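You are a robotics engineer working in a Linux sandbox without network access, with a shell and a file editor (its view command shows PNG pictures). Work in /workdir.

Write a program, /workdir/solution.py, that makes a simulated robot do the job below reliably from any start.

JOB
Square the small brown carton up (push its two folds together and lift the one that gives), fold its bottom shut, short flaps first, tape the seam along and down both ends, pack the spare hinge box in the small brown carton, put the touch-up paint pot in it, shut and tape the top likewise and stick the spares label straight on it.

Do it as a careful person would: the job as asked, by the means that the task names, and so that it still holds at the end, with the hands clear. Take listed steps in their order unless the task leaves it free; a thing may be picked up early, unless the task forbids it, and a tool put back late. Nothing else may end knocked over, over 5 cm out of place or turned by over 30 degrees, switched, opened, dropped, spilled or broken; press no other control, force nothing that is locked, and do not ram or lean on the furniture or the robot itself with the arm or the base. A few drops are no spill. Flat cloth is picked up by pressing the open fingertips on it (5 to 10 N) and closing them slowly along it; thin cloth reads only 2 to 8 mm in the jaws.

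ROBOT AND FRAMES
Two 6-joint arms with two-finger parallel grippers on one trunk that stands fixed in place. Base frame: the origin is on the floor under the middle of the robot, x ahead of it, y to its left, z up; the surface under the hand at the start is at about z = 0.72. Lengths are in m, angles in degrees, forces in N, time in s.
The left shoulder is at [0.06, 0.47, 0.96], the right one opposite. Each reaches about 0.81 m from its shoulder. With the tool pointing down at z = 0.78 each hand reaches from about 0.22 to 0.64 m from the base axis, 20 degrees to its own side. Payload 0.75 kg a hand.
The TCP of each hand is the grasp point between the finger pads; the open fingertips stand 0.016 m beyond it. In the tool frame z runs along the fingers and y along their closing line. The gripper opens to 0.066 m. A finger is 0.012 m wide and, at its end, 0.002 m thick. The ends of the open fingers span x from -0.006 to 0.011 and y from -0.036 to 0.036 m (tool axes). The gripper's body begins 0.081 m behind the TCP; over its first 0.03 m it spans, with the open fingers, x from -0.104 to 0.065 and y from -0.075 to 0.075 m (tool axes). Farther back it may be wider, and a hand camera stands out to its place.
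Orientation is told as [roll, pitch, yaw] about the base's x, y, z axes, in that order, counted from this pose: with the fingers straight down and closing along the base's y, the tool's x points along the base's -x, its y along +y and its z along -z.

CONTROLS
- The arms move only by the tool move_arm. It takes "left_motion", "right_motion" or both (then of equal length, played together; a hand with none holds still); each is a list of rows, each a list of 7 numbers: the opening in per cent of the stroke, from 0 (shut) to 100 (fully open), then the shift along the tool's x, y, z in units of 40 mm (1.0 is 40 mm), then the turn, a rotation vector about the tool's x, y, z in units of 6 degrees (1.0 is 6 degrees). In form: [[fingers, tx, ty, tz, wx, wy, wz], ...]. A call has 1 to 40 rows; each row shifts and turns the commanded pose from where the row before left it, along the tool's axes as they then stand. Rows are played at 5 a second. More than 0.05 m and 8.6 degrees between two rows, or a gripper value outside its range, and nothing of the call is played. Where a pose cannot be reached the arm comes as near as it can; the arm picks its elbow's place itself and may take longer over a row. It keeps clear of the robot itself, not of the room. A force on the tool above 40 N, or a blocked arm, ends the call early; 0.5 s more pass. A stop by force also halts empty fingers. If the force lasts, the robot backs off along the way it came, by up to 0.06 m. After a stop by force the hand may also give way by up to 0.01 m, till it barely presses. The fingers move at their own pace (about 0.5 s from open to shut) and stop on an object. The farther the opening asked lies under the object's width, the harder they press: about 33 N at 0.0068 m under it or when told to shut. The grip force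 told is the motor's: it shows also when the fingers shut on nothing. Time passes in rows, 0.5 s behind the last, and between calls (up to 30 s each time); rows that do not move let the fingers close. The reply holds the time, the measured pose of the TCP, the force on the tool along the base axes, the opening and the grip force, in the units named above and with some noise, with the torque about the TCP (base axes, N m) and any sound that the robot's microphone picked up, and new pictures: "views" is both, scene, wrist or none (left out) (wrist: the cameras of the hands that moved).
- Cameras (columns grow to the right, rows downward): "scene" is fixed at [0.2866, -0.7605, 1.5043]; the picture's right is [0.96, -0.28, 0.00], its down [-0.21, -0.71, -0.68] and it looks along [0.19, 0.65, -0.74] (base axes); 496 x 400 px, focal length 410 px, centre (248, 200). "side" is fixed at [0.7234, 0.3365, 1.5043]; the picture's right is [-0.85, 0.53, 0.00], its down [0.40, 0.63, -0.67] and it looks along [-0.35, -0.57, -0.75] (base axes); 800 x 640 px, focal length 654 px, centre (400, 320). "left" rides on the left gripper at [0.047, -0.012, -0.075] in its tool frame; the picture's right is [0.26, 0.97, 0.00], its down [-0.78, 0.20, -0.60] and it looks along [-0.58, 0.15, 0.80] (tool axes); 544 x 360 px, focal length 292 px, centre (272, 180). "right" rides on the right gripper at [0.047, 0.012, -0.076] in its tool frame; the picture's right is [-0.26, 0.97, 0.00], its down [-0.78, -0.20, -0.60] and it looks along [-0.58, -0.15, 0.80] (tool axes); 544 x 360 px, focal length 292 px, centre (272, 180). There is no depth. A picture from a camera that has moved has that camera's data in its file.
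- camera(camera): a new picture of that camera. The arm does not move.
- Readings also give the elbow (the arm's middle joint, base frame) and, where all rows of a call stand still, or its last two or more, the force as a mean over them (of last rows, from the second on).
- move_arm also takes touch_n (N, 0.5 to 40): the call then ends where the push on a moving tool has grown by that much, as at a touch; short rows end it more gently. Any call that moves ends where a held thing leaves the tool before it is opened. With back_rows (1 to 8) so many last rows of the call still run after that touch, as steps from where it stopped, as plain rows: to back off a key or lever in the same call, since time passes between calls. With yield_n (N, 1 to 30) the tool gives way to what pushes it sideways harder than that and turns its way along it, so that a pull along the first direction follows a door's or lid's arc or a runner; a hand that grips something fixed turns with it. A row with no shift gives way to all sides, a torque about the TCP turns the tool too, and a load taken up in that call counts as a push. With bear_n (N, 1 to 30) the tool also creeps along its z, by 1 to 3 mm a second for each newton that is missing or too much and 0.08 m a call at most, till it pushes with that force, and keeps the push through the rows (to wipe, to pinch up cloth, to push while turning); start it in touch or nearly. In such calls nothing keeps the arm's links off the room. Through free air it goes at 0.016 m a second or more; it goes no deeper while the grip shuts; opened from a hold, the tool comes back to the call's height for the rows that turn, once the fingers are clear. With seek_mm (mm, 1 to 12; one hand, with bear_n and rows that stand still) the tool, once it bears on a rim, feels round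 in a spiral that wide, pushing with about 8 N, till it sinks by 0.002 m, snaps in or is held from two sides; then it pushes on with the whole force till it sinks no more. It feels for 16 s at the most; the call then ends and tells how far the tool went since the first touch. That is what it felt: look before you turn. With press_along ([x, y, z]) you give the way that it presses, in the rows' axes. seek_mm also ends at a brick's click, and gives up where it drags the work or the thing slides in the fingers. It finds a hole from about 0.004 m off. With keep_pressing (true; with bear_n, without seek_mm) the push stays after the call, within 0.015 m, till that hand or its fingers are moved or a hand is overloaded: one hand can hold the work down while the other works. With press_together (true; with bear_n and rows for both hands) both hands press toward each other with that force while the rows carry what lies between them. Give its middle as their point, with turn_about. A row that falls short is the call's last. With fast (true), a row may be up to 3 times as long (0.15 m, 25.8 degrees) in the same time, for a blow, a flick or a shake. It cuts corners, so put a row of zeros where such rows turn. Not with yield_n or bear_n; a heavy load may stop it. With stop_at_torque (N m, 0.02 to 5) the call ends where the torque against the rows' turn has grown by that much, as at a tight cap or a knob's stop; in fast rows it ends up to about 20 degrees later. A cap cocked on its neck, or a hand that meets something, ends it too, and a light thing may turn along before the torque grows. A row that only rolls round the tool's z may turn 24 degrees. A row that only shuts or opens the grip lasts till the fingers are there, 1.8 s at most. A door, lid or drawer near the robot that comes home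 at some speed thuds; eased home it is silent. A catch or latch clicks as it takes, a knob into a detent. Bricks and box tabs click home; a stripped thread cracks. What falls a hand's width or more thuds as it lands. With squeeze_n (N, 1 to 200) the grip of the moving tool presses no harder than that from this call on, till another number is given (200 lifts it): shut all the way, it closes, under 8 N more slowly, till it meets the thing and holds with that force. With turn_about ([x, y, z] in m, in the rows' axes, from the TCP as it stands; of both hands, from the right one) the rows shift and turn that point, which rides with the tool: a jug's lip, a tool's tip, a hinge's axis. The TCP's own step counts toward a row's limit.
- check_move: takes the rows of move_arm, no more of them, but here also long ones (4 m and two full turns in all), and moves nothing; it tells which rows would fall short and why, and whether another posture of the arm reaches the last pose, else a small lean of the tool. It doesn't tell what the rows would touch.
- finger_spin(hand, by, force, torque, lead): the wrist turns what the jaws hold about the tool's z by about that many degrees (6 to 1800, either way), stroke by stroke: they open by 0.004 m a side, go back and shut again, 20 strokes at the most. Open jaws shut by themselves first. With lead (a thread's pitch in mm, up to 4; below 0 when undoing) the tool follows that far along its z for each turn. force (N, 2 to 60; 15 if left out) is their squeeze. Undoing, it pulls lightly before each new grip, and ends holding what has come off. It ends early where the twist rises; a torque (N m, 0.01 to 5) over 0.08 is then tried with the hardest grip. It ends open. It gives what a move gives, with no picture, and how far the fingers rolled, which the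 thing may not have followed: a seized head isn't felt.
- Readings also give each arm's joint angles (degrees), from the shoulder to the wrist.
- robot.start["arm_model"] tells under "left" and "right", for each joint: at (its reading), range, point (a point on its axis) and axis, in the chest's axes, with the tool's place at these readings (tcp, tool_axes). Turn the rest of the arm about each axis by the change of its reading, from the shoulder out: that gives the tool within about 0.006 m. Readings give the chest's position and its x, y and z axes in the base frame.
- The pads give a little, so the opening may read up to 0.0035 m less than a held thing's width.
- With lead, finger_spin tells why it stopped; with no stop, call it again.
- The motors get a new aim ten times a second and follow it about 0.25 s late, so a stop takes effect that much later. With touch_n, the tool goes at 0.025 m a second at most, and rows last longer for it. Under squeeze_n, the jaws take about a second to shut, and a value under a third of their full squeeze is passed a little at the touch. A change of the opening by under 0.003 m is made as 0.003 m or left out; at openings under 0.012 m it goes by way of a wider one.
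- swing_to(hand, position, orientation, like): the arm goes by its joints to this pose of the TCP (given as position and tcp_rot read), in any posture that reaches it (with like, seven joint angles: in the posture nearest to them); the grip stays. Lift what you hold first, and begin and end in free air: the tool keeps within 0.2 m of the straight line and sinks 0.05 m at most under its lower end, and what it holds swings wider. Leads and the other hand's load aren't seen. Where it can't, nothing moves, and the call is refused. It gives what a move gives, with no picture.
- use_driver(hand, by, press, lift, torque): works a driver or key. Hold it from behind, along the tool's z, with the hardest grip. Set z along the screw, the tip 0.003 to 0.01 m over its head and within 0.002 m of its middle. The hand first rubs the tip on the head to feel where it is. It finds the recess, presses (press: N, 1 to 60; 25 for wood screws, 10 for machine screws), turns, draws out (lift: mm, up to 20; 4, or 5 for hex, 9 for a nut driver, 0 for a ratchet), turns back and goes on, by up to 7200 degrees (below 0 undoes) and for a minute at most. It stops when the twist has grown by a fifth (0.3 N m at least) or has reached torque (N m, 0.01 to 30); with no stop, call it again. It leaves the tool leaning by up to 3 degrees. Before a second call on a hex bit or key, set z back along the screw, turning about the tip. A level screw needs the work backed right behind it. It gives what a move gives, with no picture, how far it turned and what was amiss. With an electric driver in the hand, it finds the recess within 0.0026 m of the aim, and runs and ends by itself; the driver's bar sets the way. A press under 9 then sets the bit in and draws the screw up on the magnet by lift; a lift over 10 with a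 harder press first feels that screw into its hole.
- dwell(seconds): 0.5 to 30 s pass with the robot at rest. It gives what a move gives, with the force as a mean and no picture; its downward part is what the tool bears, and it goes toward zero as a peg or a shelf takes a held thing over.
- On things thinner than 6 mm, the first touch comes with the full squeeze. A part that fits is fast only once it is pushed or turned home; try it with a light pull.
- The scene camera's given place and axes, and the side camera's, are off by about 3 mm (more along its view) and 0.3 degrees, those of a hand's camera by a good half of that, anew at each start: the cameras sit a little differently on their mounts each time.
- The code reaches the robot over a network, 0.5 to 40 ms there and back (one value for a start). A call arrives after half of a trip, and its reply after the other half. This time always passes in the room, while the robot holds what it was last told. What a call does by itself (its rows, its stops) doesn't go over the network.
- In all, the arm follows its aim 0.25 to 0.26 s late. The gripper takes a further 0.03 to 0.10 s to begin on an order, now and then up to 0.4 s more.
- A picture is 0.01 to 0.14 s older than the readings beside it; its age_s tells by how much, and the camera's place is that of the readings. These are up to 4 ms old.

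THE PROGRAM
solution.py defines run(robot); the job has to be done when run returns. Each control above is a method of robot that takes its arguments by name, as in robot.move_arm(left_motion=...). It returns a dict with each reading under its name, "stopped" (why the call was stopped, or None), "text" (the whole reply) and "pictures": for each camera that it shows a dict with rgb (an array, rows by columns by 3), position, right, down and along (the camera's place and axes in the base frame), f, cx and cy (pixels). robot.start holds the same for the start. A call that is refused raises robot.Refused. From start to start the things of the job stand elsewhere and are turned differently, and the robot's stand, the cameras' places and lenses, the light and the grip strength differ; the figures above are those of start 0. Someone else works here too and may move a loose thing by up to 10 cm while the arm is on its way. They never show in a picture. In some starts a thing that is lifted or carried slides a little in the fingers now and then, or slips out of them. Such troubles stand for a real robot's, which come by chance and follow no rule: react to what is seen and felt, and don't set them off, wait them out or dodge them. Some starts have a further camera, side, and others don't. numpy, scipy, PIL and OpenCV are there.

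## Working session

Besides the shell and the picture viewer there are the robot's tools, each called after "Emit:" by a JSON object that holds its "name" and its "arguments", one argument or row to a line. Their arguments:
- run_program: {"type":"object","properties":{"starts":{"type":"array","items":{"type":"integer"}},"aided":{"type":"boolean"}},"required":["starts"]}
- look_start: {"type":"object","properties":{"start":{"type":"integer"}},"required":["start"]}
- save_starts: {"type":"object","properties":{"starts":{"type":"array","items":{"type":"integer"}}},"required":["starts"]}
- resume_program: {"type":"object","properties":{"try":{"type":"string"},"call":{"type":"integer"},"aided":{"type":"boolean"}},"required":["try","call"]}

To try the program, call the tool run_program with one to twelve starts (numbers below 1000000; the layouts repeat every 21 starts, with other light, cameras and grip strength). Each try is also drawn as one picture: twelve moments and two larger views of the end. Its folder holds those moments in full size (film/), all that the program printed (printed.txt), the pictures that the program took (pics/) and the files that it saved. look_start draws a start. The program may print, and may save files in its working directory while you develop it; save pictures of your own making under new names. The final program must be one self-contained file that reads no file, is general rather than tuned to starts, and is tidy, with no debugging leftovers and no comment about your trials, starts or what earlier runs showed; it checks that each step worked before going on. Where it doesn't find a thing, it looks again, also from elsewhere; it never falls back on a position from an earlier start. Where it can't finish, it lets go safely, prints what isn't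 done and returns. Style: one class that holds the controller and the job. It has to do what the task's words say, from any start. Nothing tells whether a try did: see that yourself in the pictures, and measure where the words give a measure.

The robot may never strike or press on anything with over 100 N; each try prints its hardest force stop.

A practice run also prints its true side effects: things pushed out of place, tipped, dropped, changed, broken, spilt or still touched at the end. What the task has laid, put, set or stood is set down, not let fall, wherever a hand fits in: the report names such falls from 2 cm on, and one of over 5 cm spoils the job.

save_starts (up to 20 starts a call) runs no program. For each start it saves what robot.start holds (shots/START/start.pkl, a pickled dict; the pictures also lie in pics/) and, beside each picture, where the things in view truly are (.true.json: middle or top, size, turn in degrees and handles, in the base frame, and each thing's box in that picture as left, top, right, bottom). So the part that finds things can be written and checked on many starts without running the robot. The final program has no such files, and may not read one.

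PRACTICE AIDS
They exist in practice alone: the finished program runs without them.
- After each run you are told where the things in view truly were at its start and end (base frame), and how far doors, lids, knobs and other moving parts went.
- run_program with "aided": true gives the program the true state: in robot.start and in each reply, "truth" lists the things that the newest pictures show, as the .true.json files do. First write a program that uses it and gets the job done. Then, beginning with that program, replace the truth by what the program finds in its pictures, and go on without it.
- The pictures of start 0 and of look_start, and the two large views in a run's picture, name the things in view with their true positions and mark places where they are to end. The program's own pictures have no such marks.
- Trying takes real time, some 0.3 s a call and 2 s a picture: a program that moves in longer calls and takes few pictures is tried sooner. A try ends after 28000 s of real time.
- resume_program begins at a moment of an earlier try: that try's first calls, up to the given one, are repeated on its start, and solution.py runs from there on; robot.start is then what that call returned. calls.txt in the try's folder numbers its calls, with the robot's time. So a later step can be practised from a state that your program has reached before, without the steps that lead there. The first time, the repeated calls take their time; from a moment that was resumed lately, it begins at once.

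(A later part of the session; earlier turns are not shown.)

```bash
cd /workdir && cat src/p_square.py src/q_flaps.py
```

```text
    # ----- squaring up

    @staticmethod
    def backstop(place, off=0.0, height=0.0, roll=0.0):
        """The shut left fingers at the lying carton's left fold."""
        a, b = axes(place)
        R = rot(Z, 20) @ frame(-Z * cosd(40) - b * sind(40), x=-a) @ rot(Z, roll)
        return fingertip(at(place, -0.015, LONG / 2 + off, height), R, x=0.005, y=0.002)

    @staticmethod
    def lifter(place, radius, rise, tilt):
        """The open right fingers, side by side, under the right fold, as it swings about the nearest one."""
        point = at(place, -0.01, -LONG / 2 - radius * cosd(rise), radius * sind(rise))
        return fingertip(point, leaning(-axes(place)[1], tilt), x=-0.005)

    @staticmethod
    def straddle(place, across, height, tilt, finger):
        """The open right fingers astride the right fold; finger is -1 for the outer one and 1 for the inner."""
        a, b = axes(place)
        return fingertip(at(place, -0.01, across, height), frame(b * sind(tilt) - Z * cosd(tilt), x=-a), y=0.034 * finger)

    def squaring_place(self):
        """Where the flat carton and the hands at its folds have the most room."""
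        def bulk(place):
            return [balls_on(lying_panels(place, shear)) for shear in (2, 90)] + [
                balls_at(self.backstop(place, 0.012), 0), balls_at(self.lifter(place, SHORT + 0.015, 1, 8)),
                balls_at(self.straddle(place, -LONG / 2 - SHORT - 0.02, 0.03, 30, -1))]
        return self.roomiest(vec(0.335, -0.06, 0), bulk, (0, 0.015), np.arange(-8, 5) / 100, (0, -4, 4))

    def drag_flat(self, to):
        """Slides the flat carton to a place under the fingertips of both hands."""
        def hands(place, up=0.0):
            turn = rot(Z, place[2])
            return {'left': fingertip(at(place, -0.02, 0.085, 0.008 + up), leaning(turn @ vec(-0.6, 1, 0), 22), x=0.005),
                    'right': fingertip(at(place, -0.02, -0.2, 0.011 + up), turn @ DOWN)}

        def path(via):
            return places_between(self.place, via, 2)[1:] + places_between(via, to, 3)[1:]

        vias = [(self.place + to) / 2] + [moved(self.place, -0.02, side) for side in (0.015, -0.015)]
        via = max(vias, key=lambda via: sum(min(self.gap([balls_on(lying_panels(p, 2))]), 0.01) for p in path(via)))
        stops = [hands(place) for place in path(via)]
        self.travel(**ways(hands(self.place, 0.06), hands(self.place), *stops), grip=dict(left=OPEN, right=OPEN))
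        self.move(0.6, **hands(self.place, 0.008))
        self.move(0.3, **hands(self.place), push=dict(left=-Z * 4, right=-Z * 4), rest=3)
        pull = unit(at(to) - at(self.place) + X * 1e-6) * 2 - Z * 4
        self.move(0.5, **ways(*stops), push=dict(left=pull, right=pull), rest=1)
        self.move(0.5, **ways(hands(to, 0.005), hands(to, 0.06)), push=SLACK)
        self.place = to

    def plant(self, right, roll=0.0):
        """Sets the left fingers on the table just off the left fold, and takes the right hand to the first
        of the poses that are to follow. Returns the carton's place once it is pushed against the fingers."""
        off = 0.012
        self.travel(left=[self.backstop(self.place, off + 0.02, 0.08), self.backstop(self.place, off, 0, roll)],
                    right=[shifted(right[0], Z * 0.09)] + right, grip=dict(left=SHUT, right=OPEN))
        self.move(0.6, left=self.backstop(self.place, off, 0.012, roll), right=shifted(right[0], Z * 0.008))
        self.settle(*HANDS)
        self.move(0.2, left=self.backstop(self.place, off, 0, roll), right=right[0], push=dict(left=-Z * 4), rest=2)
        return moved(self.place, 0, off - CARD)

    def span(self):
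        """The distance between the fingertips of the two hands."""
        left, right = (p + R[:, 2] * TIP for p, R in map(self.pose, HANDS))
        return norm(left - right)

    def crack(self, roll):
        """Pushes the flat carton's folds together and lifts the right one, until the tube opens."""
        b, reach = axes(self.place)[1], SHORT + 0.002
        start = self.lifter(self.place, reach + 0.012, 0, 8)
        place = self.plant([start, self.lifter(self.place, 0.158, 85, 8)], roll)
        # The right fingers must pass just above the table: they feel for it first.
        self.move(push=dict(right=-Z * 4), rest=3)
        level = Z * (self.pose('right')[0][2] - start[0][2] + 0.004)
        self.move(0.3, right=[shifted(start, level + Z * 0.008), shifted(start, level)], push=dict(right=b * 0), rest=1)
        self.settle('right', within=0.001)
        self.move(0.2, right=shifted(self.lifter(place, reach, 0, 8), level), push=dict(right=b * 5), rest=3)
        lifted = self.lifter(place, 0.179, 21, 0)
        self.move(0.2, right=lifted, push=dict(left=-Z * 4 - b * 3, right=b * 8), rest=1)
        flat = self.span()
        for force in (14, 18, 21, 24, 27):
            self.move(push=dict(left=-Z * 3 - b * force / 2, right=b * force), rest=4)
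            if self.span() < flat - 0.004:
                break
        arc = [self.lifter(place, 0.16, rise, 8) for rise in (25, 35, 50, 65, 85)]
        self.move(0.4, right=arc[:2], push=dict(left=-Z * 4, right=b * 4))
        if self.span() < flat - 0.01:
            self.move(0.5, right=arc[2:], push=dict(right=b * 2))
            self.move(0.6, right=arc[-2::-1], push=dict(right=b * 0))
        self.move(0.4, right=[self.lifter(place, 0.165, 12, 8), self.lifter(place, 0.19, 10, 8)], push=dict(right=b * 0))
        self.shift('right', Z * 0.08 - b * 0.01)
        self.move(0.6, left=self.backstop(place, 0.04, 0.08), push=dict(left=b * 0))
        self.place, self.shear = place, 18

    def bend_square(self):
        """Pushes the opened tube square and on as far as its creases go, after which it stays square."""
        def pushing(place, rise):
            radius, tilt = np.interp(rise, [15, 60, 90], [0.158, 0.14, 0.125]), np.interp(rise, [60, 80], [30, 45])
            return self.straddle(place, -LONG / 2 - radius * cosd(rise) - 0.002 * sind(rise), radius * sind(rise), tilt, -1)

        def bending(place, shear):
            across = -LONG / 2 - SHORT * cosd(shear) + 0.033 / sind(shear / 2) - 0.002
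            return self.straddle(place, across, SHORT * sind(shear) + 0.005, 45 - 0.62 * (shear - 90), 1)

        b, first = axes(self.place)[1], max(self.shear - 4, 9)
        rises = np.linspace(first, 90, 7)
        start = shifted(pushing(self.place, first), -b * 0.03)
        place = self.plant([start] + [pushing(self.place, rise) for rise in rises] + [bending(self.place, 135)])
        self.move(0.4, right=[pushing(place, rise) for rise in rises], push=dict(right=b * 2))
        self.move(0.2, left=self.backstop(place, 0.002, 0.012), push=dict(left=-b * 2))
        # The tube is about to lean far to the left: it goes to the right until it has room for that.
        to = self.roomiest(place, lambda p: [balls_on(lying_panels(p, shear)) for shear in (110, 135)],
                           (0,), -np.arange(14) / 100, (0,))
        self.move(0.4, left=self.backstop(to, 0.002, 0.012), right=pushing(to, 90))
        self.move(0.3, right=bending(to, 90), push=dict(right=-Z * 7 + b), rest=2)
        self.move(0.7, left=[self.backstop(to, 0.03, 0.06), self.backstop(to, 0.1, 0.28)], push=dict(left=b * 0))
        self.move(0.4, right=[bending(to, shear) for shear in (100, 110, 120, 128, 135)], push=dict(right=-Z * 7 + b * 2))
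        self.call('dwell', seconds=6)
        self.move(0.4, right=[bending(to, shear) for shear in (125, 115, 105, 100)], push=dict(right=-Z * 2))
        self.move(0.3, right=backed(bending(to, 95), 0.03), push=dict(right=b * 0))
        self.shift('right', Z * 0.05 - b * 0.03)
        self.place, self.shear = moved(to, 0, -0.005), 90

    def square_up(self):
        rolls = itertools.cycle((0, -10, 10))
        for _ in range(9):
            if self.shear > 78:
                return
            to = self.squaring_place()
            if self.shear > 8:
                self.bend_square()
            elif norm(at(to) - at(self.place)) > 0.012 or abs(to[2] - self.place[2]) > 3:
                self.drag_flat(to)
            else:
                self.crack(next(rolls))
            self.see_carton(*HANDS)
        raise RuntimeError('the carton does not stay square')

    # ----- moving the carton between the hands

    def slide(self, to, side, half, height):
        """Slides the carton to a place between the fingertips of both hands, on its walls that lie half away
        from its middle; side is the heading of the left one, from the carton's."""
        def hands(place, off=0.0):
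            out = rot(Z, place[2] + side) @ X
            return {hand: fingertip(at(place, height=height) + out * sign * (half + off), leaning(out * sign, 42), x=-0.005)
                    for hand, sign in zip(HANDS, (1, -1))}

        def pressing(place):
            out = rot(Z, place[2] + side) @ X
            return dict(left=-out * 3, right=out * 3)

        stops = [hands(place) for place in places_between(self.place, to, 4)]
        wide = hands(self.place, 0.02)
        self.travel(**ways(both(wide, backed, 0.08), wide, *stops), grip=dict(left=OPEN, right=OPEN))
        self.move(0.7, **wide)
        self.move(0.3, **stops[0], push=pressing(self.place), rest=2)
        self.move(0.5, **ways(*stops[1:]), push=pressing(to), rest=1)
        self.move(0.6, **ways(hands(to, 0.02), both(hands(to, 0.02), backed, 0.08)), push=SLACK)
        self.place = to

    @staticmethod
    def pinching(middle, out, half, lean, tilt):
        """Both hands' open fingertips on two opposite walls: the left one's faces out. The fingers point a
        little toward lean, and lie side by side across it."""
        poses = {}
        for hand, sign in zip(HANDS, (1, -1)):
            R, edge = frame(-sign * out * cosd(tilt) + lean * sind(tilt), x=-lean), 0.005 * np.clip(tilt / 5, -1, 1)
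            poses[hand] = fingertip(middle + out * sign * half - lean * edge, R, x=edge)
        return poses

    def pinch_and_turn(self, stops, half, force):
        """Takes the carton between both hands through stops (middle, out, lean, tilt) and lets it go."""
        def hands(stop, off=0.0):
            return self.pinching(stop[0], stop[1], half + off, *stop[2:])

        def pressing(stop):
            return dict(left=-stop[1] * force, right=stop[1] * force)

        wide = hands(stops[0], 0.022)
        self.travel(**ways(both(wide, shifted, Z * 0.1), wide, *map(hands, stops)), grip=dict(left=OPEN, right=OPEN))
        self.move(0.7, **wide)
        self.settle(*HANDS)
        self.move(0.3, **hands(stops[0]))
        self.move(push=pressing(stops[0]), rest=4)
        for stop in stops[1:]:
            self.move(0.5, **hands(stop), push=pressing(stop))
        self.move(push=SLACK, rest=3)
        wide = hands(stops[-1], 0.025)
        self.move(0.4, **wide)
        self.move(**both(wide, shifted, Z * 0.12))

    def pinched_bulk(self, stop, half):
        """Balls on the hands at a stop of pinch_and_turn."""
        return np.vstack([balls_at(pose) for pose in self.pinching(stop[0], stop[1], half, *stop[2:]).values()])

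    def stand_up(self):
        """Stands the square tube on its top flaps."""
        half = LONG / 2 + CARD

        def taking(place):
            a, b = axes(place)
            return at(place, 0, -SHORT / 2 * cosd(self.shear), SHORT / 2 + CARD + 0.008), b, a, 10

        def rolled(place, height, roll):
            a, b = axes(place)
            return at(place, height=height), b, rot(b, roll) @ a, 10

        def lying_bulk(place):
            return [balls_on(lying_panels(place, 90)), self.pinched_bulk(taking(place), half + 0.015)]

        def rolling(place):
            return [rolled(place, 0.2, roll) for roll in (15, 50, 90)] + [
                rolled(place, FLAP + WALL / 2 + up, 90) for up in (0.02, 0)]

        def rolling_bulk(place):
            tubes = [tube_panels(middle - np.cross(lean, out) * SHORT / 2, frame(np.cross(lean, out), x=lean), 90,
                                 np.zeros((2, 4))) for middle, out, lean, _ in rolling(place)]
            return [balls_on(np.vstack(tubes)), self.pinched_bulk(rolling(place)[-1], half + 0.02)]

        ys = np.arange(-9, 4) / 100
        to = self.roomiest(vec(0.335, -0.06, 0), lying_bulk, (0, 0.015), ys, (0,))
        if self.gap(lying_bulk(self.place)) < min(self.gap(lying_bulk(to)), 0.015) - 0.008 or abs(self.place[2]) > 12:
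            self.slide(to, 90, half, 0.035)
            self.see_carton(*HANDS)
        end = self.roomiest(vec(0.36, -0.07, 0), rolling_bulk, (-0.01, 0, 0.015), ys, (0,))
        first = taking(self.place)
        self.pinch_and_turn([first, (first[0] + Z * 0.06, *first[1:])] + rolling(end), half, 10)
        self.lying, self.place, self.rim, self.flaps = False, end - vec(0, 0, 90), HIGH_RIM, np.zeros(4)

    # ----- flaps

    def on_flap(self, place, side, along, radius, fold):
        """A point in the middle of the thickness of the left (side 1) or right (side -1) long flap."""
        return at(place, along, side * (SHORT / 2 + 0.0005 - radius * sind(fold)), self.rim + 0.001 + radius * cosd(fold))

    def flap_grip(self, hand, place, spread):
        """A hand's grip from above on the long flap on its side; spread moves it toward the hand's end."""
        a = axes(place)[0]
        side, lean = (1, -30 - 160 * spread) if hand == 'left' else (-1, 15)
        return self.on_flap(place, side, -side * spread, 0.069, self.flaps[1 + side]), frame(-Z * cosd(lean) - a * sind(lean), x=-a)

    def grip_flaps(self, hands, spread, later=()):
        """Takes hold of the long flaps, in postures that last through the later places."""
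        grips = {hand: self.flap_grip(hand, self.place, spread) for hand in hands}
        later = [{hand: self.flap_grip(hand, place, spread) for hand in hands} for place in later]
        self.travel(**ways(both(grips, backed, 0.07), grips, *later), grip={hand: OPEN for hand in hands})
        self.move(0.6, **grips)
        self.settle(*hands)
        self.fingers(**{hand: SHUT for hand in hands})
        return all(0.001 < self.opening(hand) < 0.008 for hand in hands)

    def working_place(self):
        """Where the standing carton is best folded and taped: the gun has room at both ends."""
        def bulk(place):
            place, top = moved(place, 0, DRAGGED), self.rim + 0.002
            guns = [gun_at(place, along, top - 0.045, slope)
                    for along, slope in ((LONG / 2 + 0.035, 104), (-LONG / 2 - 0.03, 34))]
            return [balls_on(standing_panels(place, self.rim, np.zeros(4)))] + [
                np.vstack([placed_balls(gun, GUN_BALLS), balls_at(compose(gun, GUN_GRASP), 0.02)]) for gun in guns]
        return self.roomiest(vec(0.352, -0.105, -26), bulk, (-0.012, 0, 0.012), (-0.015, 0, 0.015), (0, -5, -10))

    def turn_by_flaps(self, to):
        """Carries the standing carton by its long flaps, just clear of the table, to a place."""
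        places = places_between(self.place, to, 6)
        spread = 0.075 if self.place[2] < -50 else 0.03
        if self.grip_flaps(HANDS, spread, places):
            stops = [{hand: shifted(self.flap_grip(hand, place, spread), Z * 0.008) for hand in HANDS} for place in places]
            self.move(0.5, **ways(*stops, both(stops[-1], shifted, -Z * 0.009)), rest=1)
            self.place = to
        self.let_go(*HANDS)

    def astride(self, hand, along, height, tilt=12):
        """A hand's fingers one behind the other over the carton's end on its side, from the short flap's hinge."""
        end = -1 if hand == 'left' else 1
        point = at(self.place, end * along, end * 0.01 * (tilt < 20), self.rim - 0.003 + height)
        return fingertip(point, leaning(-axes(self.place)[1] * end, tilt))

    def fold_short_flaps(self):
        """Folds each short flap right down into the carton and pinches it against its wall: it then springs
        back only as far as level. The other hand holds the opposite end meanwhile."""
        def poses(hand):
            arc = [(0.153 - 0.052 * sind(fold) + 0.004 * cosd(fold), 0.058 * cosd(fold) + 0.003 * sind(fold))
                   for fold in (-25, 0, 25, 50, 70, 90)]
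            return [self.astride(hand, *stop) for stop in [(0.175, 0.11, 28)] + arc + [(0.101, -0.05)]]

        over, on = self.astride('right', 0.122, 0.11), self.astride('right', 0.122, 0.025)
        self.travel(left=poses('left'), right=[over, on] + poses('right'), grip=dict(left=OPEN, right=OPEN))
        if self.flaps[3] < 15:
            self.move(0.7, right=on)
            self.fingers(right=SHUT)
        for hand in HANDS:
            if hand == 'right':
                self.fingers(right=OPEN)
                self.move(0.8, right=[over, poses(hand)[0]])
            self.move(0.6, **{hand: poses(hand)[1:-1]})
            self.move(0.4, **{hand: poses(hand)[-1]})
            self.move(0.08, **{hand: self.astride(hand, 0.117, -0.052)}, grip={hand: 20}, gradually=True, rest=3)
        self.call('dwell', seconds=3)
        self.move(0.12, **{hand: self.astride(hand, 0.108, -0.05) for hand in HANDS}, grip=dict(left=OPEN, right=OPEN),
                  gradually=True)
        self.move(0.7, **{hand: [self.astride(hand, 0.108, 0.03), self.astride(hand, 0.12, 0.11, 28)] for hand in HANDS})
        self.flaps[1::2] = 92

    def folding(self, side, fold):
        """A hand's fingertips on the outside of the left (side 1) or right (side -1) long flap."""
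        b = axes(self.place)[1]
        point = self.on_flap(self.place, side, -0.02 if side > 0 else 0.03, np.interp(fold, [0, 90], [0.066, 0.052]), fold)
        return fingertip(point + (b * side * cosd(fold) + Z * sind(fold)) * 0.003,
                         leaning(rot(Z, 35) @ b if side > 0 else -b, 42), x=-0.005 * np.clip((48 - fold) / 10, -1, 1))

    def fold_long_flap(self, hand):
        """Folds the long flap on a hand's side shut and keeps it down."""
        side = 1 if hand == 'left' else -1
        arc = [self.folding(side, fold) for fold in np.linspace(min(self.flaps[1 + side], 60) - 22, 90, 7)]
        self.travel(**{hand: [shifted(arc[0], (Z + axes(self.place)[1] * side) * 0.02)] + arc},
                    grip={hand: SHUT if side > 0 else OPEN})
        self.move(0.6, **{hand: arc})
        self.move(push={hand: -Z * 6}, rest=2)
        self.flaps[1 + side] = 90
        return self.pose(hand)[0][2] < arc[-1][0][2] + 0.012

    def hold_seam(self):
        """With both long flaps held down, the left hand takes them both over, near the near end."""
        a, b = axes(self.place)
        hold = fingertip(at(self.place, -0.07, 0, self.rim + 0.003), leaning(rot(Z, -45) @ -a, 40), x=0.005)
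        self.move(0.7, left=[self.folding(1, 70), self.folding(1, 40), shifted(self.folding(1, 30), Z * 0.04 + b * 0.02)],
                  push=dict(left=b * 0))
        self.move(0.8, left=shifted(hold, Z * 0.08 + b * 0.02), grip=dict(left=OPEN))
        self.move(0.5, left=[shifted(hold, Z * 0.04 + b * 0.01), hold], push=dict(left=-Z * 5), rest=2)
        self.move(0.6, right=[self.folding(-1, 70), shifted(self.folding(-1, 70), (Z - b) * 0.06)], push=dict(right=b * 0))

    def shut_flaps(self):
        """Folds the upper flaps, the short ones first. The left hand ends holding them down."""
        to = self.working_place()
        for _ in range(5):
            if norm(at(self.place) - at(to)) < 0.02 and abs(self.place[2] - to[2]) < 6:
                break
            self.turn_by_flaps(to)
            self.see_carton(*HANDS)
        else:
            raise RuntimeError('the carton cannot be turned by its flaps')
        for _ in range(4):
            self.fold_short_flaps()
            self.see_carton(*HANDS)
            if min(self.flaps[1::2]) > 85:
                break
        else:
            raise RuntimeError('the short flaps do not stay down')
        if not self.grip_flaps(['left'], 0.02):
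            raise RuntimeError('the left flap cannot be held')
        if not self.fold_long_flap('right'):
            raise RuntimeError('the right flap does not shut')
        self.let_go('left')
        self.see_carton('left')
        if not self.fold_long_flap('left'):
            raise RuntimeError('the left flap does not shut')
        self.hold_seam()
        self.see_carton('right')
```

```bash
cd /workdir && cat src/r_tape.py src/s_pack.py dev/dev.py dev/x.py dev/x2.py mk.py
```

```text
    # ----- tape

    def take_gun(self):
        for _ in range(4):
            self.find('gun', 'right')
            place = self.things['gun']
            grasp = compose((at(place, height=GUN_HEIGHT), rot(Z, place[2])), GUN_GRASP)
            self.travel(right=[shifted(grasp, Z * 0.07), grasp, shifted(grasp, Z * 0.09)], grip=dict(right=80), rest=2)
            if not self.see_thing('gun', [self.look('right')]) or norm(at(self.things['gun']) - at(place)) > 0.012:
                continue
            self.move(0.6, right=grasp)
            self.settle('right')
            self.fingers(right=SHUT)
            if 0.016 < self.opening('right') < 0.028:
                self.hold_gun(compose(inverse(self.pose('right')), (at(place, height=GUN_HEIGHT), rot(Z, place[2]))))
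                self.shift('right', Z * 0.09, 0.6)
                return
            self.let_go('right')
        raise RuntimeError('the tape gun cannot be taken')

    def hold_gun(self, in_hand):
        self.in_hand, self.held['right'] = in_hand, 'gun'
        self.load['right'] = 5.4, in_hand[0] + in_hand[1] @ X * 0.01
        self.point['right'] = in_hand[0] + in_hand[1] @ ROLLER
        self.carried['right'] = placed_balls(in_hand, GUN_BALLS)
        self.blocks.pop('gun', None)

    def put_gun_back(self):
        place = self.things['gun']
        rest = compose((at(place, height=GUN_HEIGHT), rot(Z, place[2])), inverse(self.in_hand))
        self.travel(right=[shifted(rest, Z * 0.07), rest], speed=0.8)
        self.move(0.4, right=shifted(rest, Z * 0.012))
        self.settle('right')
        self.load['right'] = 0.0, np.zeros(3)
        self.move(0.2, right=rest, rest=2)
        self.fingers(right=80)
        self.carried['right'], self.point['right'], self.held['right'] = NOTHING, Z * TIP, None
        self.note('gun', place)
        self.move(0.6, right=shifted(rest, Z * 0.07))

    def roller(self):
        """Where the gun's roller is, in the carton's axes and from the middle of its top."""
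        p, R = self.pose('right')
        return rot(Z, -self.place[2]) @ (p + R @ self.point['right'] - at(self.place, height=self.rim + 0.002))

    def rolling(self, along, height, slope, aside=0.0):
        gun = gun_at(moved(self.place, 0, aside), along, self.rim + 0.002 + height, slope)
        return compose(gun, inverse(self.in_hand))

    def tape_seam(self):
        """Runs the gun up the far end, along the seam and down the near end, and cuts the tape there."""
        (a, b), r, end, aside = axes(self.place), ROLLER_RADIUS, LONG / 2 + CARD, [0.0]

        def roll_to(stops, force, speed=0.3, **options):
            self.move(speed, right=[self.rolling(*stop, aside[0]) for stop in stops], push=dict(right=force), **options)
            aside[0] = np.clip(aside[0] - 0.6 * self.roller()[1], -0.012, 0.012)
            return 'snap' in self.reply['text']

        def catch_up():
            lag = self.goal['right'][0] - self.joints('right')[0]
            self.trim['right'][0] = np.clip(self.trim['right'][0] + 0.8 * lag, -3, 3)

        self.travel(right=[self.rolling(*stop) for stop in ((end + 0.04, 0.02, 90), (end + 0.03, -0.04, 104), (0, r, 75),
                                                            (-end - r, -0.05, 35))], speed=0.8)
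        self.move(0.5, right=self.rolling(end + 0.03, -0.04, 104))
        self.settle('right')
        self.keep('gun held', [self.look('right'), self.look('left'), self.look('scene')])
        roll_to([(end + r, -0.04, 104)], a * 0)
        roll_to([(end + r, -0.04, 104)], -a * 5.5, rest=5)
        roll_to([(end + r, 0, 104)], -a * 5.5)
        low = np.clip(-self.roller()[2], 0, 0.015)
        roll_to([(end + r * 0.8, r * 0.6 + low, 100), (end + r * 0.3, r + low + 0.002, 96)], -a * 2.5, 0.15)
        roll_to([(end - 0.006, r + low, 84)], -a)
        roll_to([(end - 0.008, r, 80)], -Z * 9 - a, rest=2)
        roll_to([(end - 0.04, r, 78)], -Z * 11 - a)
        # The roller now keeps the flaps down: the left hand makes way and holds the carton beside the seam.
        hold = fingertip(at(self.place, 0, 0.062, self.rim + 0.002), leaning(rot(Z, 30) @ b, 45), x=0.005)
        self.shift('left', Z * 0.025, 0.3, push=dict(left=a * 0))
        self.move(0.6, left=shifted(hold, Z * 0.025), grip=dict(left=SHUT))
        self.move(0.3, left=hold)
        self.move(push=dict(left=-Z * 9), rest=3)
        for along, slope, force in ((0.04, 78, 11), (0, 78, 11), (-0.04, 75, 11), (-0.08, 60, 10), (-0.105, 45, 8)):
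            catch_up()
            roll_to([(along, r, slope)], -Z * force - a)
        catch_up()
        roll_to([(-end + 0.004, r, 37)], -Z * 7 - a, 0.2)
        roll_to([(-end - r * 0.8, r * 0.5, 35), (-end - r - 0.002, -0.008, 34)], -Z * 3 - a, 0.15)
        self.trim['right'][0] = 0
        roll_to([(-end - r, -0.01, 34)], a * 5.5 - Z * 3, 0.2, rest=4)
        roll_to([(-end - r, -0.05, 34)], a * 5.5 - Z * 2, 0.2)
        for slope in (43, 48, 53, 58, 64):
            if roll_to([(-end - r, -0.05, slope)], a * 5.5, 0.4, rest=1):
                break
        roll_to([(-end - 0.04, -0.04, slope), (-end - 0.06, 0.08, 60)], a * 0, 0.45)
        self.move(0.5, left=[shifted(hold, Z * 0.03), shifted(hold, Z * 0.1 + b * 0.06)], push=dict(left=a * 0))

    def shut_and_tape(self):
        self.shut_flaps()
        self.take_gun()
        self.tape_seam()
        self.put_gun_back()
        self.see_carton(*HANDS)
        self.keep('tape', self.look_at(at(self.place, height=self.rim - 0.02),
                                       dict(left=[vec(-0.22, 0.16, 0.25)], right=[vec(0.22, -0.2, 0.25)])))

    # ----- turning over

    def turn_over(self):
        """Turns the carton, end over end, onto its taped bottom."""
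        half = SHORT / 2 + 0.002

        def stop(place, height, roll):
            b = axes(place)[1]
            return at(place, height=height), b, rot(b, roll) @ -Z, 12 * cosd(roll)

        def bulk(height, roll, rim):
            return lambda place: [balls_on(standing_panels(place, rim, np.zeros(4))),
                                  self.pinched_bulk(stop(place, height, roll), half + 0.02)]

        xs, ys, headings = (-0.03, -0.015, 0), (-0.02, 0, 0.02), (0, 8, 16)
        start = self.roomiest(vec(0.355, -0.08, -4), bulk(0.128, 0, HIGH_RIM), xs, ys, headings)
        end = self.roomiest(vec(0.36, -0.085, -4), bulk(0.061, 180, LOW_RIM), xs, ys, headings)
        self.slide(start, 90, half, HIGH_RIM - 0.07)
        self.see_carton(*HANDS)
        high = vec(0.36, -0.08, 0)
        stops = [stop(self.place, 0.128, 0), stop(self.place, 0.145, 0)]
        stops += [stop(high, 0.2, roll) for roll in range(0, 181, 30)] + [stop(end, 0.09, 180), stop(end, 0.061, 180)]
        self.pinch_and_turn(stops, half, 10)
        self.place, self.rim, self.flaps = end, LOW_RIM, np.zeros(4)

    # ----- packing

    def pack(self, name):
        """Sets the box down on the right of the carton's floor, or the pot on the left: there the short
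        flaps pass them."""
        side, height = (-1, 0.039) if name == 'box' else (1, 0.05)
        b = axes(self.place)[1]
        steps = (zip((0.005, 0.015, 0.036, 0.038), (10, 17, 28, 28)) if name == 'box'
                 else zip((0.015, 0.02, 0.042, 0.044), (28,) * 4))
        way_in = [(at(self.place, 0, side * across, height + up), leaning(-b * side, tilt))
                  for (across, tilt), up in zip(steps, (0.22, 0.165, 0.09, 0.006))]
        for _ in range(4):
            self.find(name, 'right')
            place, choices = self.things[name], []
            for toward in (place[2], place[2] + 180) if name == 'box' else (90, -90):
                grasp = at(place, height=height), leaning(rot(Z, toward) @ X, 28)
                way = [shifted(grasp, Z * 0.08), grasp, shifted(grasp, Z * 0.1), (vec(0.38, -0.33, 0.97), grasp[1])]
                choices += [(self.room('right', q, way[1:] + way_in), q, way) for q in ik_all('right', *way[0])]
            _, q, way = max(choices, key=lambda choice: choice[0])
            self.travel(right=self.solve('right', way[0], q), grip=dict(right=OPEN), rest=2)
            if not self.see_thing(name, [self.look('right')]) or norm(at(self.things[name]) - at(place)) > 0.006:
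                continue
            self.move(0.6, right=way[1])
            self.settle('right')
            self.fingers(right=SHUT, squeeze_n=15)
            if 0.046 < self.opening('right') < 0.056:
                break
            self.fingers(right=OPEN, squeeze_n=200)
            self.move(0.7, right=way[0])
        else:
            raise RuntimeError(f'the {name} cannot be taken')
        self.held['right'] = name
        del self.blocks[name]
        self.keep(name + ' held', [self.look('right')])
        self.move(0.8, right=way[2:] + way_in[:1])
        self.settle('right')
        self.keep(name + ' held', [self.look('right'), self.look('left'), self.look('scene')])
        self.move(0.4, right=way_in[1:])
        self.fingers(right=OPEN, squeeze_n=200)
        self.held['right'] = None
        del self.things[name]
        self.move(0.6, right=way_in[2::-1])

    # ----- the label

    @staticmethod
    def nipping(point, along, tilt, flip):
        """The left fingers, one above the other, on the end of a label that runs off along a direction."""
        return fingertip(point, frame(along * cosd(tilt) - Z * sind(tilt), x=np.cross(Z, along) * flip))

    def take_label(self):
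        """Peels the label off its feeder by the end that stands out. Returns which way round the hand is."""
        self.find('feeder', 'left')
        place, choices = self.things['feeder'], []
        along, end = axes(place)[1], at(place, 0, -0.044, 0.078)
        for flip in (1, -1):
            way = [self.nipping(end + along * ahead + Z * up, along, 28, flip) for ahead, up in
                   ((-0.05, 0.005), (0, 0), (0.002, 0.02), (0.01, 0.045), (0.025, 0.075), (0.035, 0.1), (0.03, 0.13))]
            choices += [(min(self.room('left', q, way[1:]), 20) + 100 * min(self.clearance('left', q), 0.05), q, way, flip)
                        for q in ik_all('left', *way[0])]
        _, q, way, flip = max(choices, key=lambda choice: choice[0])
        self.travel(left=self.solve('left', way[0], q), grip=dict(left=45))
        self.settle('left')
        self.see_thing('feeder', [self.look('left')])
        self.move(0.3, left=way[1])
        self.settle('left')
        self.fingers(left=SHUT)
        self.held['left'] = 'label'
        self.move(0.3, left=way[2:])
        self.keep('label held', self.look_at(self.aim('left')[0] + along * 0.05 - Z * 0.04,
                                             dict(right=[vec(0, -0.3, 0.2), vec(0.08, -0.3, 0.25)])) + [self.look('left')])
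        return flip

    def stick_label(self, flip):
        """Lays the label on the left long flap, in line with the seam, and presses it down all over."""
        (a, b), top = axes(self.place), self.rim + 0.0025

        def laying(along, height, tilt):
            return self.nipping(at(self.place, along, 0.043, top + height), a, tilt, flip)

        def dab(along, across, height=0.0):
            return fingertip(at(self.place, along, 0.043 + across, top + height), leaning(rot(Z, 25) @ -b, 35), x=0.005)

        arc = [laying(0.057 - 0.101 * cosd(rise), 0.101 * sind(rise) + 0.001, tilt)
               for rise, tilt in ((28, 15), (20, 16), (12, 20), (6, 26), (3.5, 29))]
        self.carried['left'] = np.array([(0, 0, 0.06, 0.045), (0, 0, 0.1, 0.04)])
        self.travel(left=[shifted(arc[0], Z * 0.04)] + arc, speed=0.7)
        self.settle('left')
        self.carried['left'] = NOTHING
        self.move(0.3, left=arc)
        self.travel(right=[dab(0.025, 0, 0.05), dab(0.025, 0), dab(-0.05, 0)], grip=dict(right=SHUT))
        self.move(0.4, right=dab(0.025, 0))
        self.move(push=dict(right=-Z * 6), rest=2)
        self.move(0.2, left=laying(-0.044, 0.01, 29), grip=dict(left=20), rest=2)
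        self.move(0.2, left=laying(-0.075, 0.014, 29))
        self.move(0.5, left=laying(-0.1, 0.07, 29))
        self.withdraw('left')
        self.move(0.4, right=dab(0.025, 0, 0.015), push=dict(right=a * 0))
        for along, across in ((0, 0), (-0.025, 0), (-0.047, -0.022), (-0.047, 0.022), (0.047, 0.022), (0.047, -0.022)):
            self.move(0.6, right=[dab(along, across, 0.015), dab(along, across, 0.002)])
            self.move(0.3, right=dab(along, across), push=dict(right=-Z * 5), rest=3)
            self.move(0.4, right=dab(along, across, 0.015), push=dict(right=a * 0))
        self.shift('right', Z * 0.06)
        self.held['left'] = None


import pickle, base64, traceback, copy, time
np.set_printoptions(precision=3,suppress=True,linewidth=200)
NAMES=dict(box='spare hinge box',pot='touch-up paint pot',gun='red tape gun',feeder='spares label',leaflet='carton leaflet')
def I(v,k=1): return '['+' '.join(str(int(round(x*k))) for x in v)+']'
def PL(p): return I((p[0]*1000,p[1]*1000,p[2]))
class Dev(Job):
    def __init__(s,robot):
        s.T={}; s.n=0; s.states={}; s.shots=[]; s.trace=open('trace.txt','w'); s.dry=type(robot).__name__=='R'
        Job.__init__(s,robot)
        if STATE: s.__dict__.update(pickle.loads(base64.b64decode(STATE)))
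        s.truth(robot.start)
    def truth(s,r):
        for t in r.get('truth') or []: s.T[t['name'].replace('small brown carton','C')]=t
    def snap(s): s.states[s.n]=pickle.dumps({k:v for k,v in s.__dict__.items() if k not in('robot','reply','states','views','shots','trace','dry')})
    def where(s):
        f=[f for f in traceback.extract_stack() if f.name not in('call','play','move','shift','travel','swing','settle','fingers','look','where','look_at','carton_views','<listcomp>','see_carton','roll_to','see_thing','let_go')]
        return f'{f[-1].name}:{f[-1].lineno}'
    def call(s,control,**kw):
        r=Job.call(s,control,**kw); s.n+=1; s.truth(r)
        if r['stopped']: print(f'#{s.n} STOP',s.where(),r['stopped'][:90])
        for l in r['text'].split('\n'):
            if l.split(':')[0] not in KNOWN and not l.startswith(('left_','right_','stopped')) and 'joints allow' not in l:
                print(f'#{s.n} TEXT',l[:200],file=s.trace)
                if 'rip' not in l and 'snap' not in l: print(f'#{s.n} TEXT',s.where(),l[:120])
        if control=='move_arm' and not s.dry:
            e=lambda h:h[0].upper()+I(s.pose(h)[0]-s.aim(h)[0],1000)+I(s.force(h)) if h+'_motion' in kw else ''
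            print(f'#{s.n}',s.where(),s.brief(),*map(e,HANDS),s.extra(),file=s.trace)
        s.snap(); return r
    def roomiest(s,best,bulk,*a):
        p=Job.roomiest(s,best,bulk,*a); f=traceback.extract_stack()[-2]; print('room',f.name,PL(p),I([s.gap([b]) for b in bulk(p)],1000),file=None if s.dry else s.trace); return p
    def brief(s):
        T=s.T; C=T.get('C')
        if not C or 'C left wall' not in T: return ''
        return f"C{I(C['centre'],1000)} {C['yaw']:.0f} t{C['tilt']:.0f} w{T['C left wall']['now']:.0f}"
    def play(s,*a,**k):
        ok=Job.play(s,*a,**k); s.snap()
        if s.dry:
            for h,qs in a[0].items():
                if len(qs) and min(q[2] for q in qs)<52 and 'vantage' not in s.where() and 'survey' not in s.where() and 'see_' not in s.where(): print('WARN q3',h,round(min(q[2] for q in qs)),s.where())
        return ok
    def pic(s,*names):
        for n in names: s.call('camera',camera=n)
    def keep(s,kind,views,**more):
        if s.dry: return
        V=[{k:(cv2.imencode('.png',v[k])[1] if k in('rgb','free') else v[k]) for k in v if k!='features'} for v in views]
        st={k:copy.deepcopy(s.__dict__.get(k)) for k in('place','shear','lying','rim','flaps','things','error')}
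        s.shots.append(dict(kind=kind,n=s.n,views=V,T=copy.deepcopy(s.T),state=st,**more))
    def true_thing(s,name):
        t=s.T[NAMES[name]]; return vec(*t['centre'][:2],t['yaw']+(180 if name=='leaflet' and False else 0))
    def true_carton(s):
        T=s.T; C=T['C']; shear=T['C left wall']['now']
        if C['tilt']<30 or C['tilt']>150: return dict(lying=True,place=vec(*C['centre'][:2],wrap(C['yaw']+90)),shear=shear)
        g=lambda k:vec(*T['C '+k]['centre']); l,r=g('left wall'),g('right wall'); m=(l+r)/2
        a=(r-l)*vec(1,1,0); sign=1 if a[0]-a[1]>0 else -1; a=a*sign
        up='bottom' if g('back bottom flap')[2]>g('back top flap')[2] else 'top'
        side=lambda k:(g('back wall')-m)@np.cross(Z,a)>0
        order=['back' if not side(0) else 'front','left' if sign>0 else 'right','back' if side(0) else 'front','right' if sign>0 else 'left']
        return dict(lying=False,place=vec(*m[:2],heading(a)),shear=shear,rim=HIGH_RIM if m[2]>.82 else LOW_RIM,flaps=vec(*[T[f'C {k} {up} flap']['now'] for k in order]))
    def see_all(s):
        views=s.survey()
        if not s.dry: print('cal',s.calibrate(views),*[s.error[h][6:12].round(1) for h in HANDS])
        s.__dict__.update(s.true_carton()); s.note_carton()
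        for n in NAMES:
            if NAMES[n] in s.T: s.note(n,s.true_thing(n))
        s.keep('survey',views); s.snap()
    def see_carton(s,*hands):
        s.note_carton(); views=s.carton_views(hands)
        if not s.dry:
            s.keep('carton',views); guess=s.place; t=s.true_carton()
            if t['lying']!=s.lying: raise RuntimeError('fell '+s.brief())
            s.__dict__.update(t); print(f'#{s.n}',s.where(),PL(s.place),'off',PL(s.place-guess),round(s.shear),'' if s.lying else I(s.flaps))
            for n in list(s.things):
                p=s.true_thing(n)
                if norm((p-s.things[n])[:2])>.004: print('  moved',n,PL(p-s.things[n])); s.note(n,p)
        elif not s.lying: s.flaps=s.flaps*1.
        s.note_carton(); s.snap()
    def see_thing(s,name,views):
        s.keep(name,views); s.note(name,s.true_thing(name)); return True
    def extra(s):
        if 'lying' not in s.__dict__ or s.lying or 'C right wall' not in s.T: return ''
        try: t=s.true_carton()
        except KeyError: return ''
        if t['lying']: return ''
        out=PL(t['place'])+I(t['flaps']); loc=lambda p:I(rot(Z,-t['place'][2])@(p-at(t['place'],height=t['rim']+.0022)),1000)
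        if s.held.get('right')=='gun':
            g=s.T['red tape gun']; ce=vec(*g['centre']); hd=vec(*g['handles'][0]); p,R=s.pose('right'); v=-R[:,1]
            u=unit(ce-hd-v*.017); v=unit(v-u*(u@v)); Rg=np.column_stack([u,v,np.cross(u,v)])
            out+=' roller'+loc(ce+Rg@ROLLER)+' inhand'+I(R.T@(ce-p)-s.in_hand[0],1000)+I(R.T@(hd-p)-s.in_hand[0]-s.in_hand[1]@vec(-.094,-.017,0),1000)
        elif s.held.get('right'):
            g=s.T[NAMES[s.held['right']]]; ce=vec(*g['centre']); p,R=s.pose('right'); out+=' at'+loc(ce)+' inhand'+I(R.T@(ce-p),1000)+f" t{g['tilt']}"
        if s.held.get('left'):
            g=s.T['spares label']; ce=vec(*g['centre']); p,R=s.pose('left'); out+=' label'+loc(ce)+' inhand'+I(R.T@(ce-p),1000)+f" y{g['yaw']} t{g['tilt']}"
        return out
KNOWN={'stops so far','time_s','chest position','chest axes','taken'}
def run(robot):
    c=Dev(robot)
    try: experiment(c)
    except Exception as e: print('ERROR',[f'{f.name}:{f.lineno}' for f in traceback.extract_tb(e.__traceback__)[1:]],repr(e))
    pickle.dump(c.states,open('states.pkl','wb')); pickle.dump(c.shots,open('shots.pkl','wb')); c.trace.close()
def experiment(c):
    c.see_all(); c.square_up(); c.stand_up(); c.see_carton(*HANDS)
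    c.shut_and_tape(); c.turn_over(); c.see_carton(*HANDS)
    c.pack('box'); c.see_carton(*HANDS); c.pack('pot'); c.see_carton(*HANDS)
    c.shut_and_tape(); f=c.take_label(); c.see_carton('right'); c.stick_label(f); c.see_carton(*HANDS); c.withdraw(*HANDS)
def experiment(c):
    c.let_go('right'); c.see_carton(*HANDS)
    c.shut_and_tape(); c.turn_over(); c.see_carton(*HANDS)
    c.pack('box'); c.see_carton(*HANDS); c.pack('pot'); c.see_carton(*HANDS)
    c.shut_and_tape(); f=c.take_label(); c.see_carton('right'); c.stick_label(f); c.see_carton(*HANDS); c.withdraw(*HANDS)
#!/usr/bin/env python3
"""mk.py exp1.py [exp2.py ...] [@try:call]  -> solution.py (dev build)"""
import sys,glob,pickle,base64
src=''.join(open(f).read() for f in sorted(glob.glob('/workdir/src/[a-y]_*.py')))
state=None; files=[]
for a in sys.argv[1:]:
    if a[0]=='@':
        t,n=a[1:].split(':'); d=glob.glob(f'/workdir/runs/{t}*')[0]
        state=base64.b64encode(pickle.load(open(d+'/states.pkl','rb'))[int(n)]).decode(); print(d)
    else: files.append(a)
out=src+f'\nSTATE={state!r}\n'+open('/workdir/dev/dev.py').read()+''.join(open(f).read() for f in files)
compile(out,'solution.py','exec'); open('/workdir/solution.py','w').write(out)
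```

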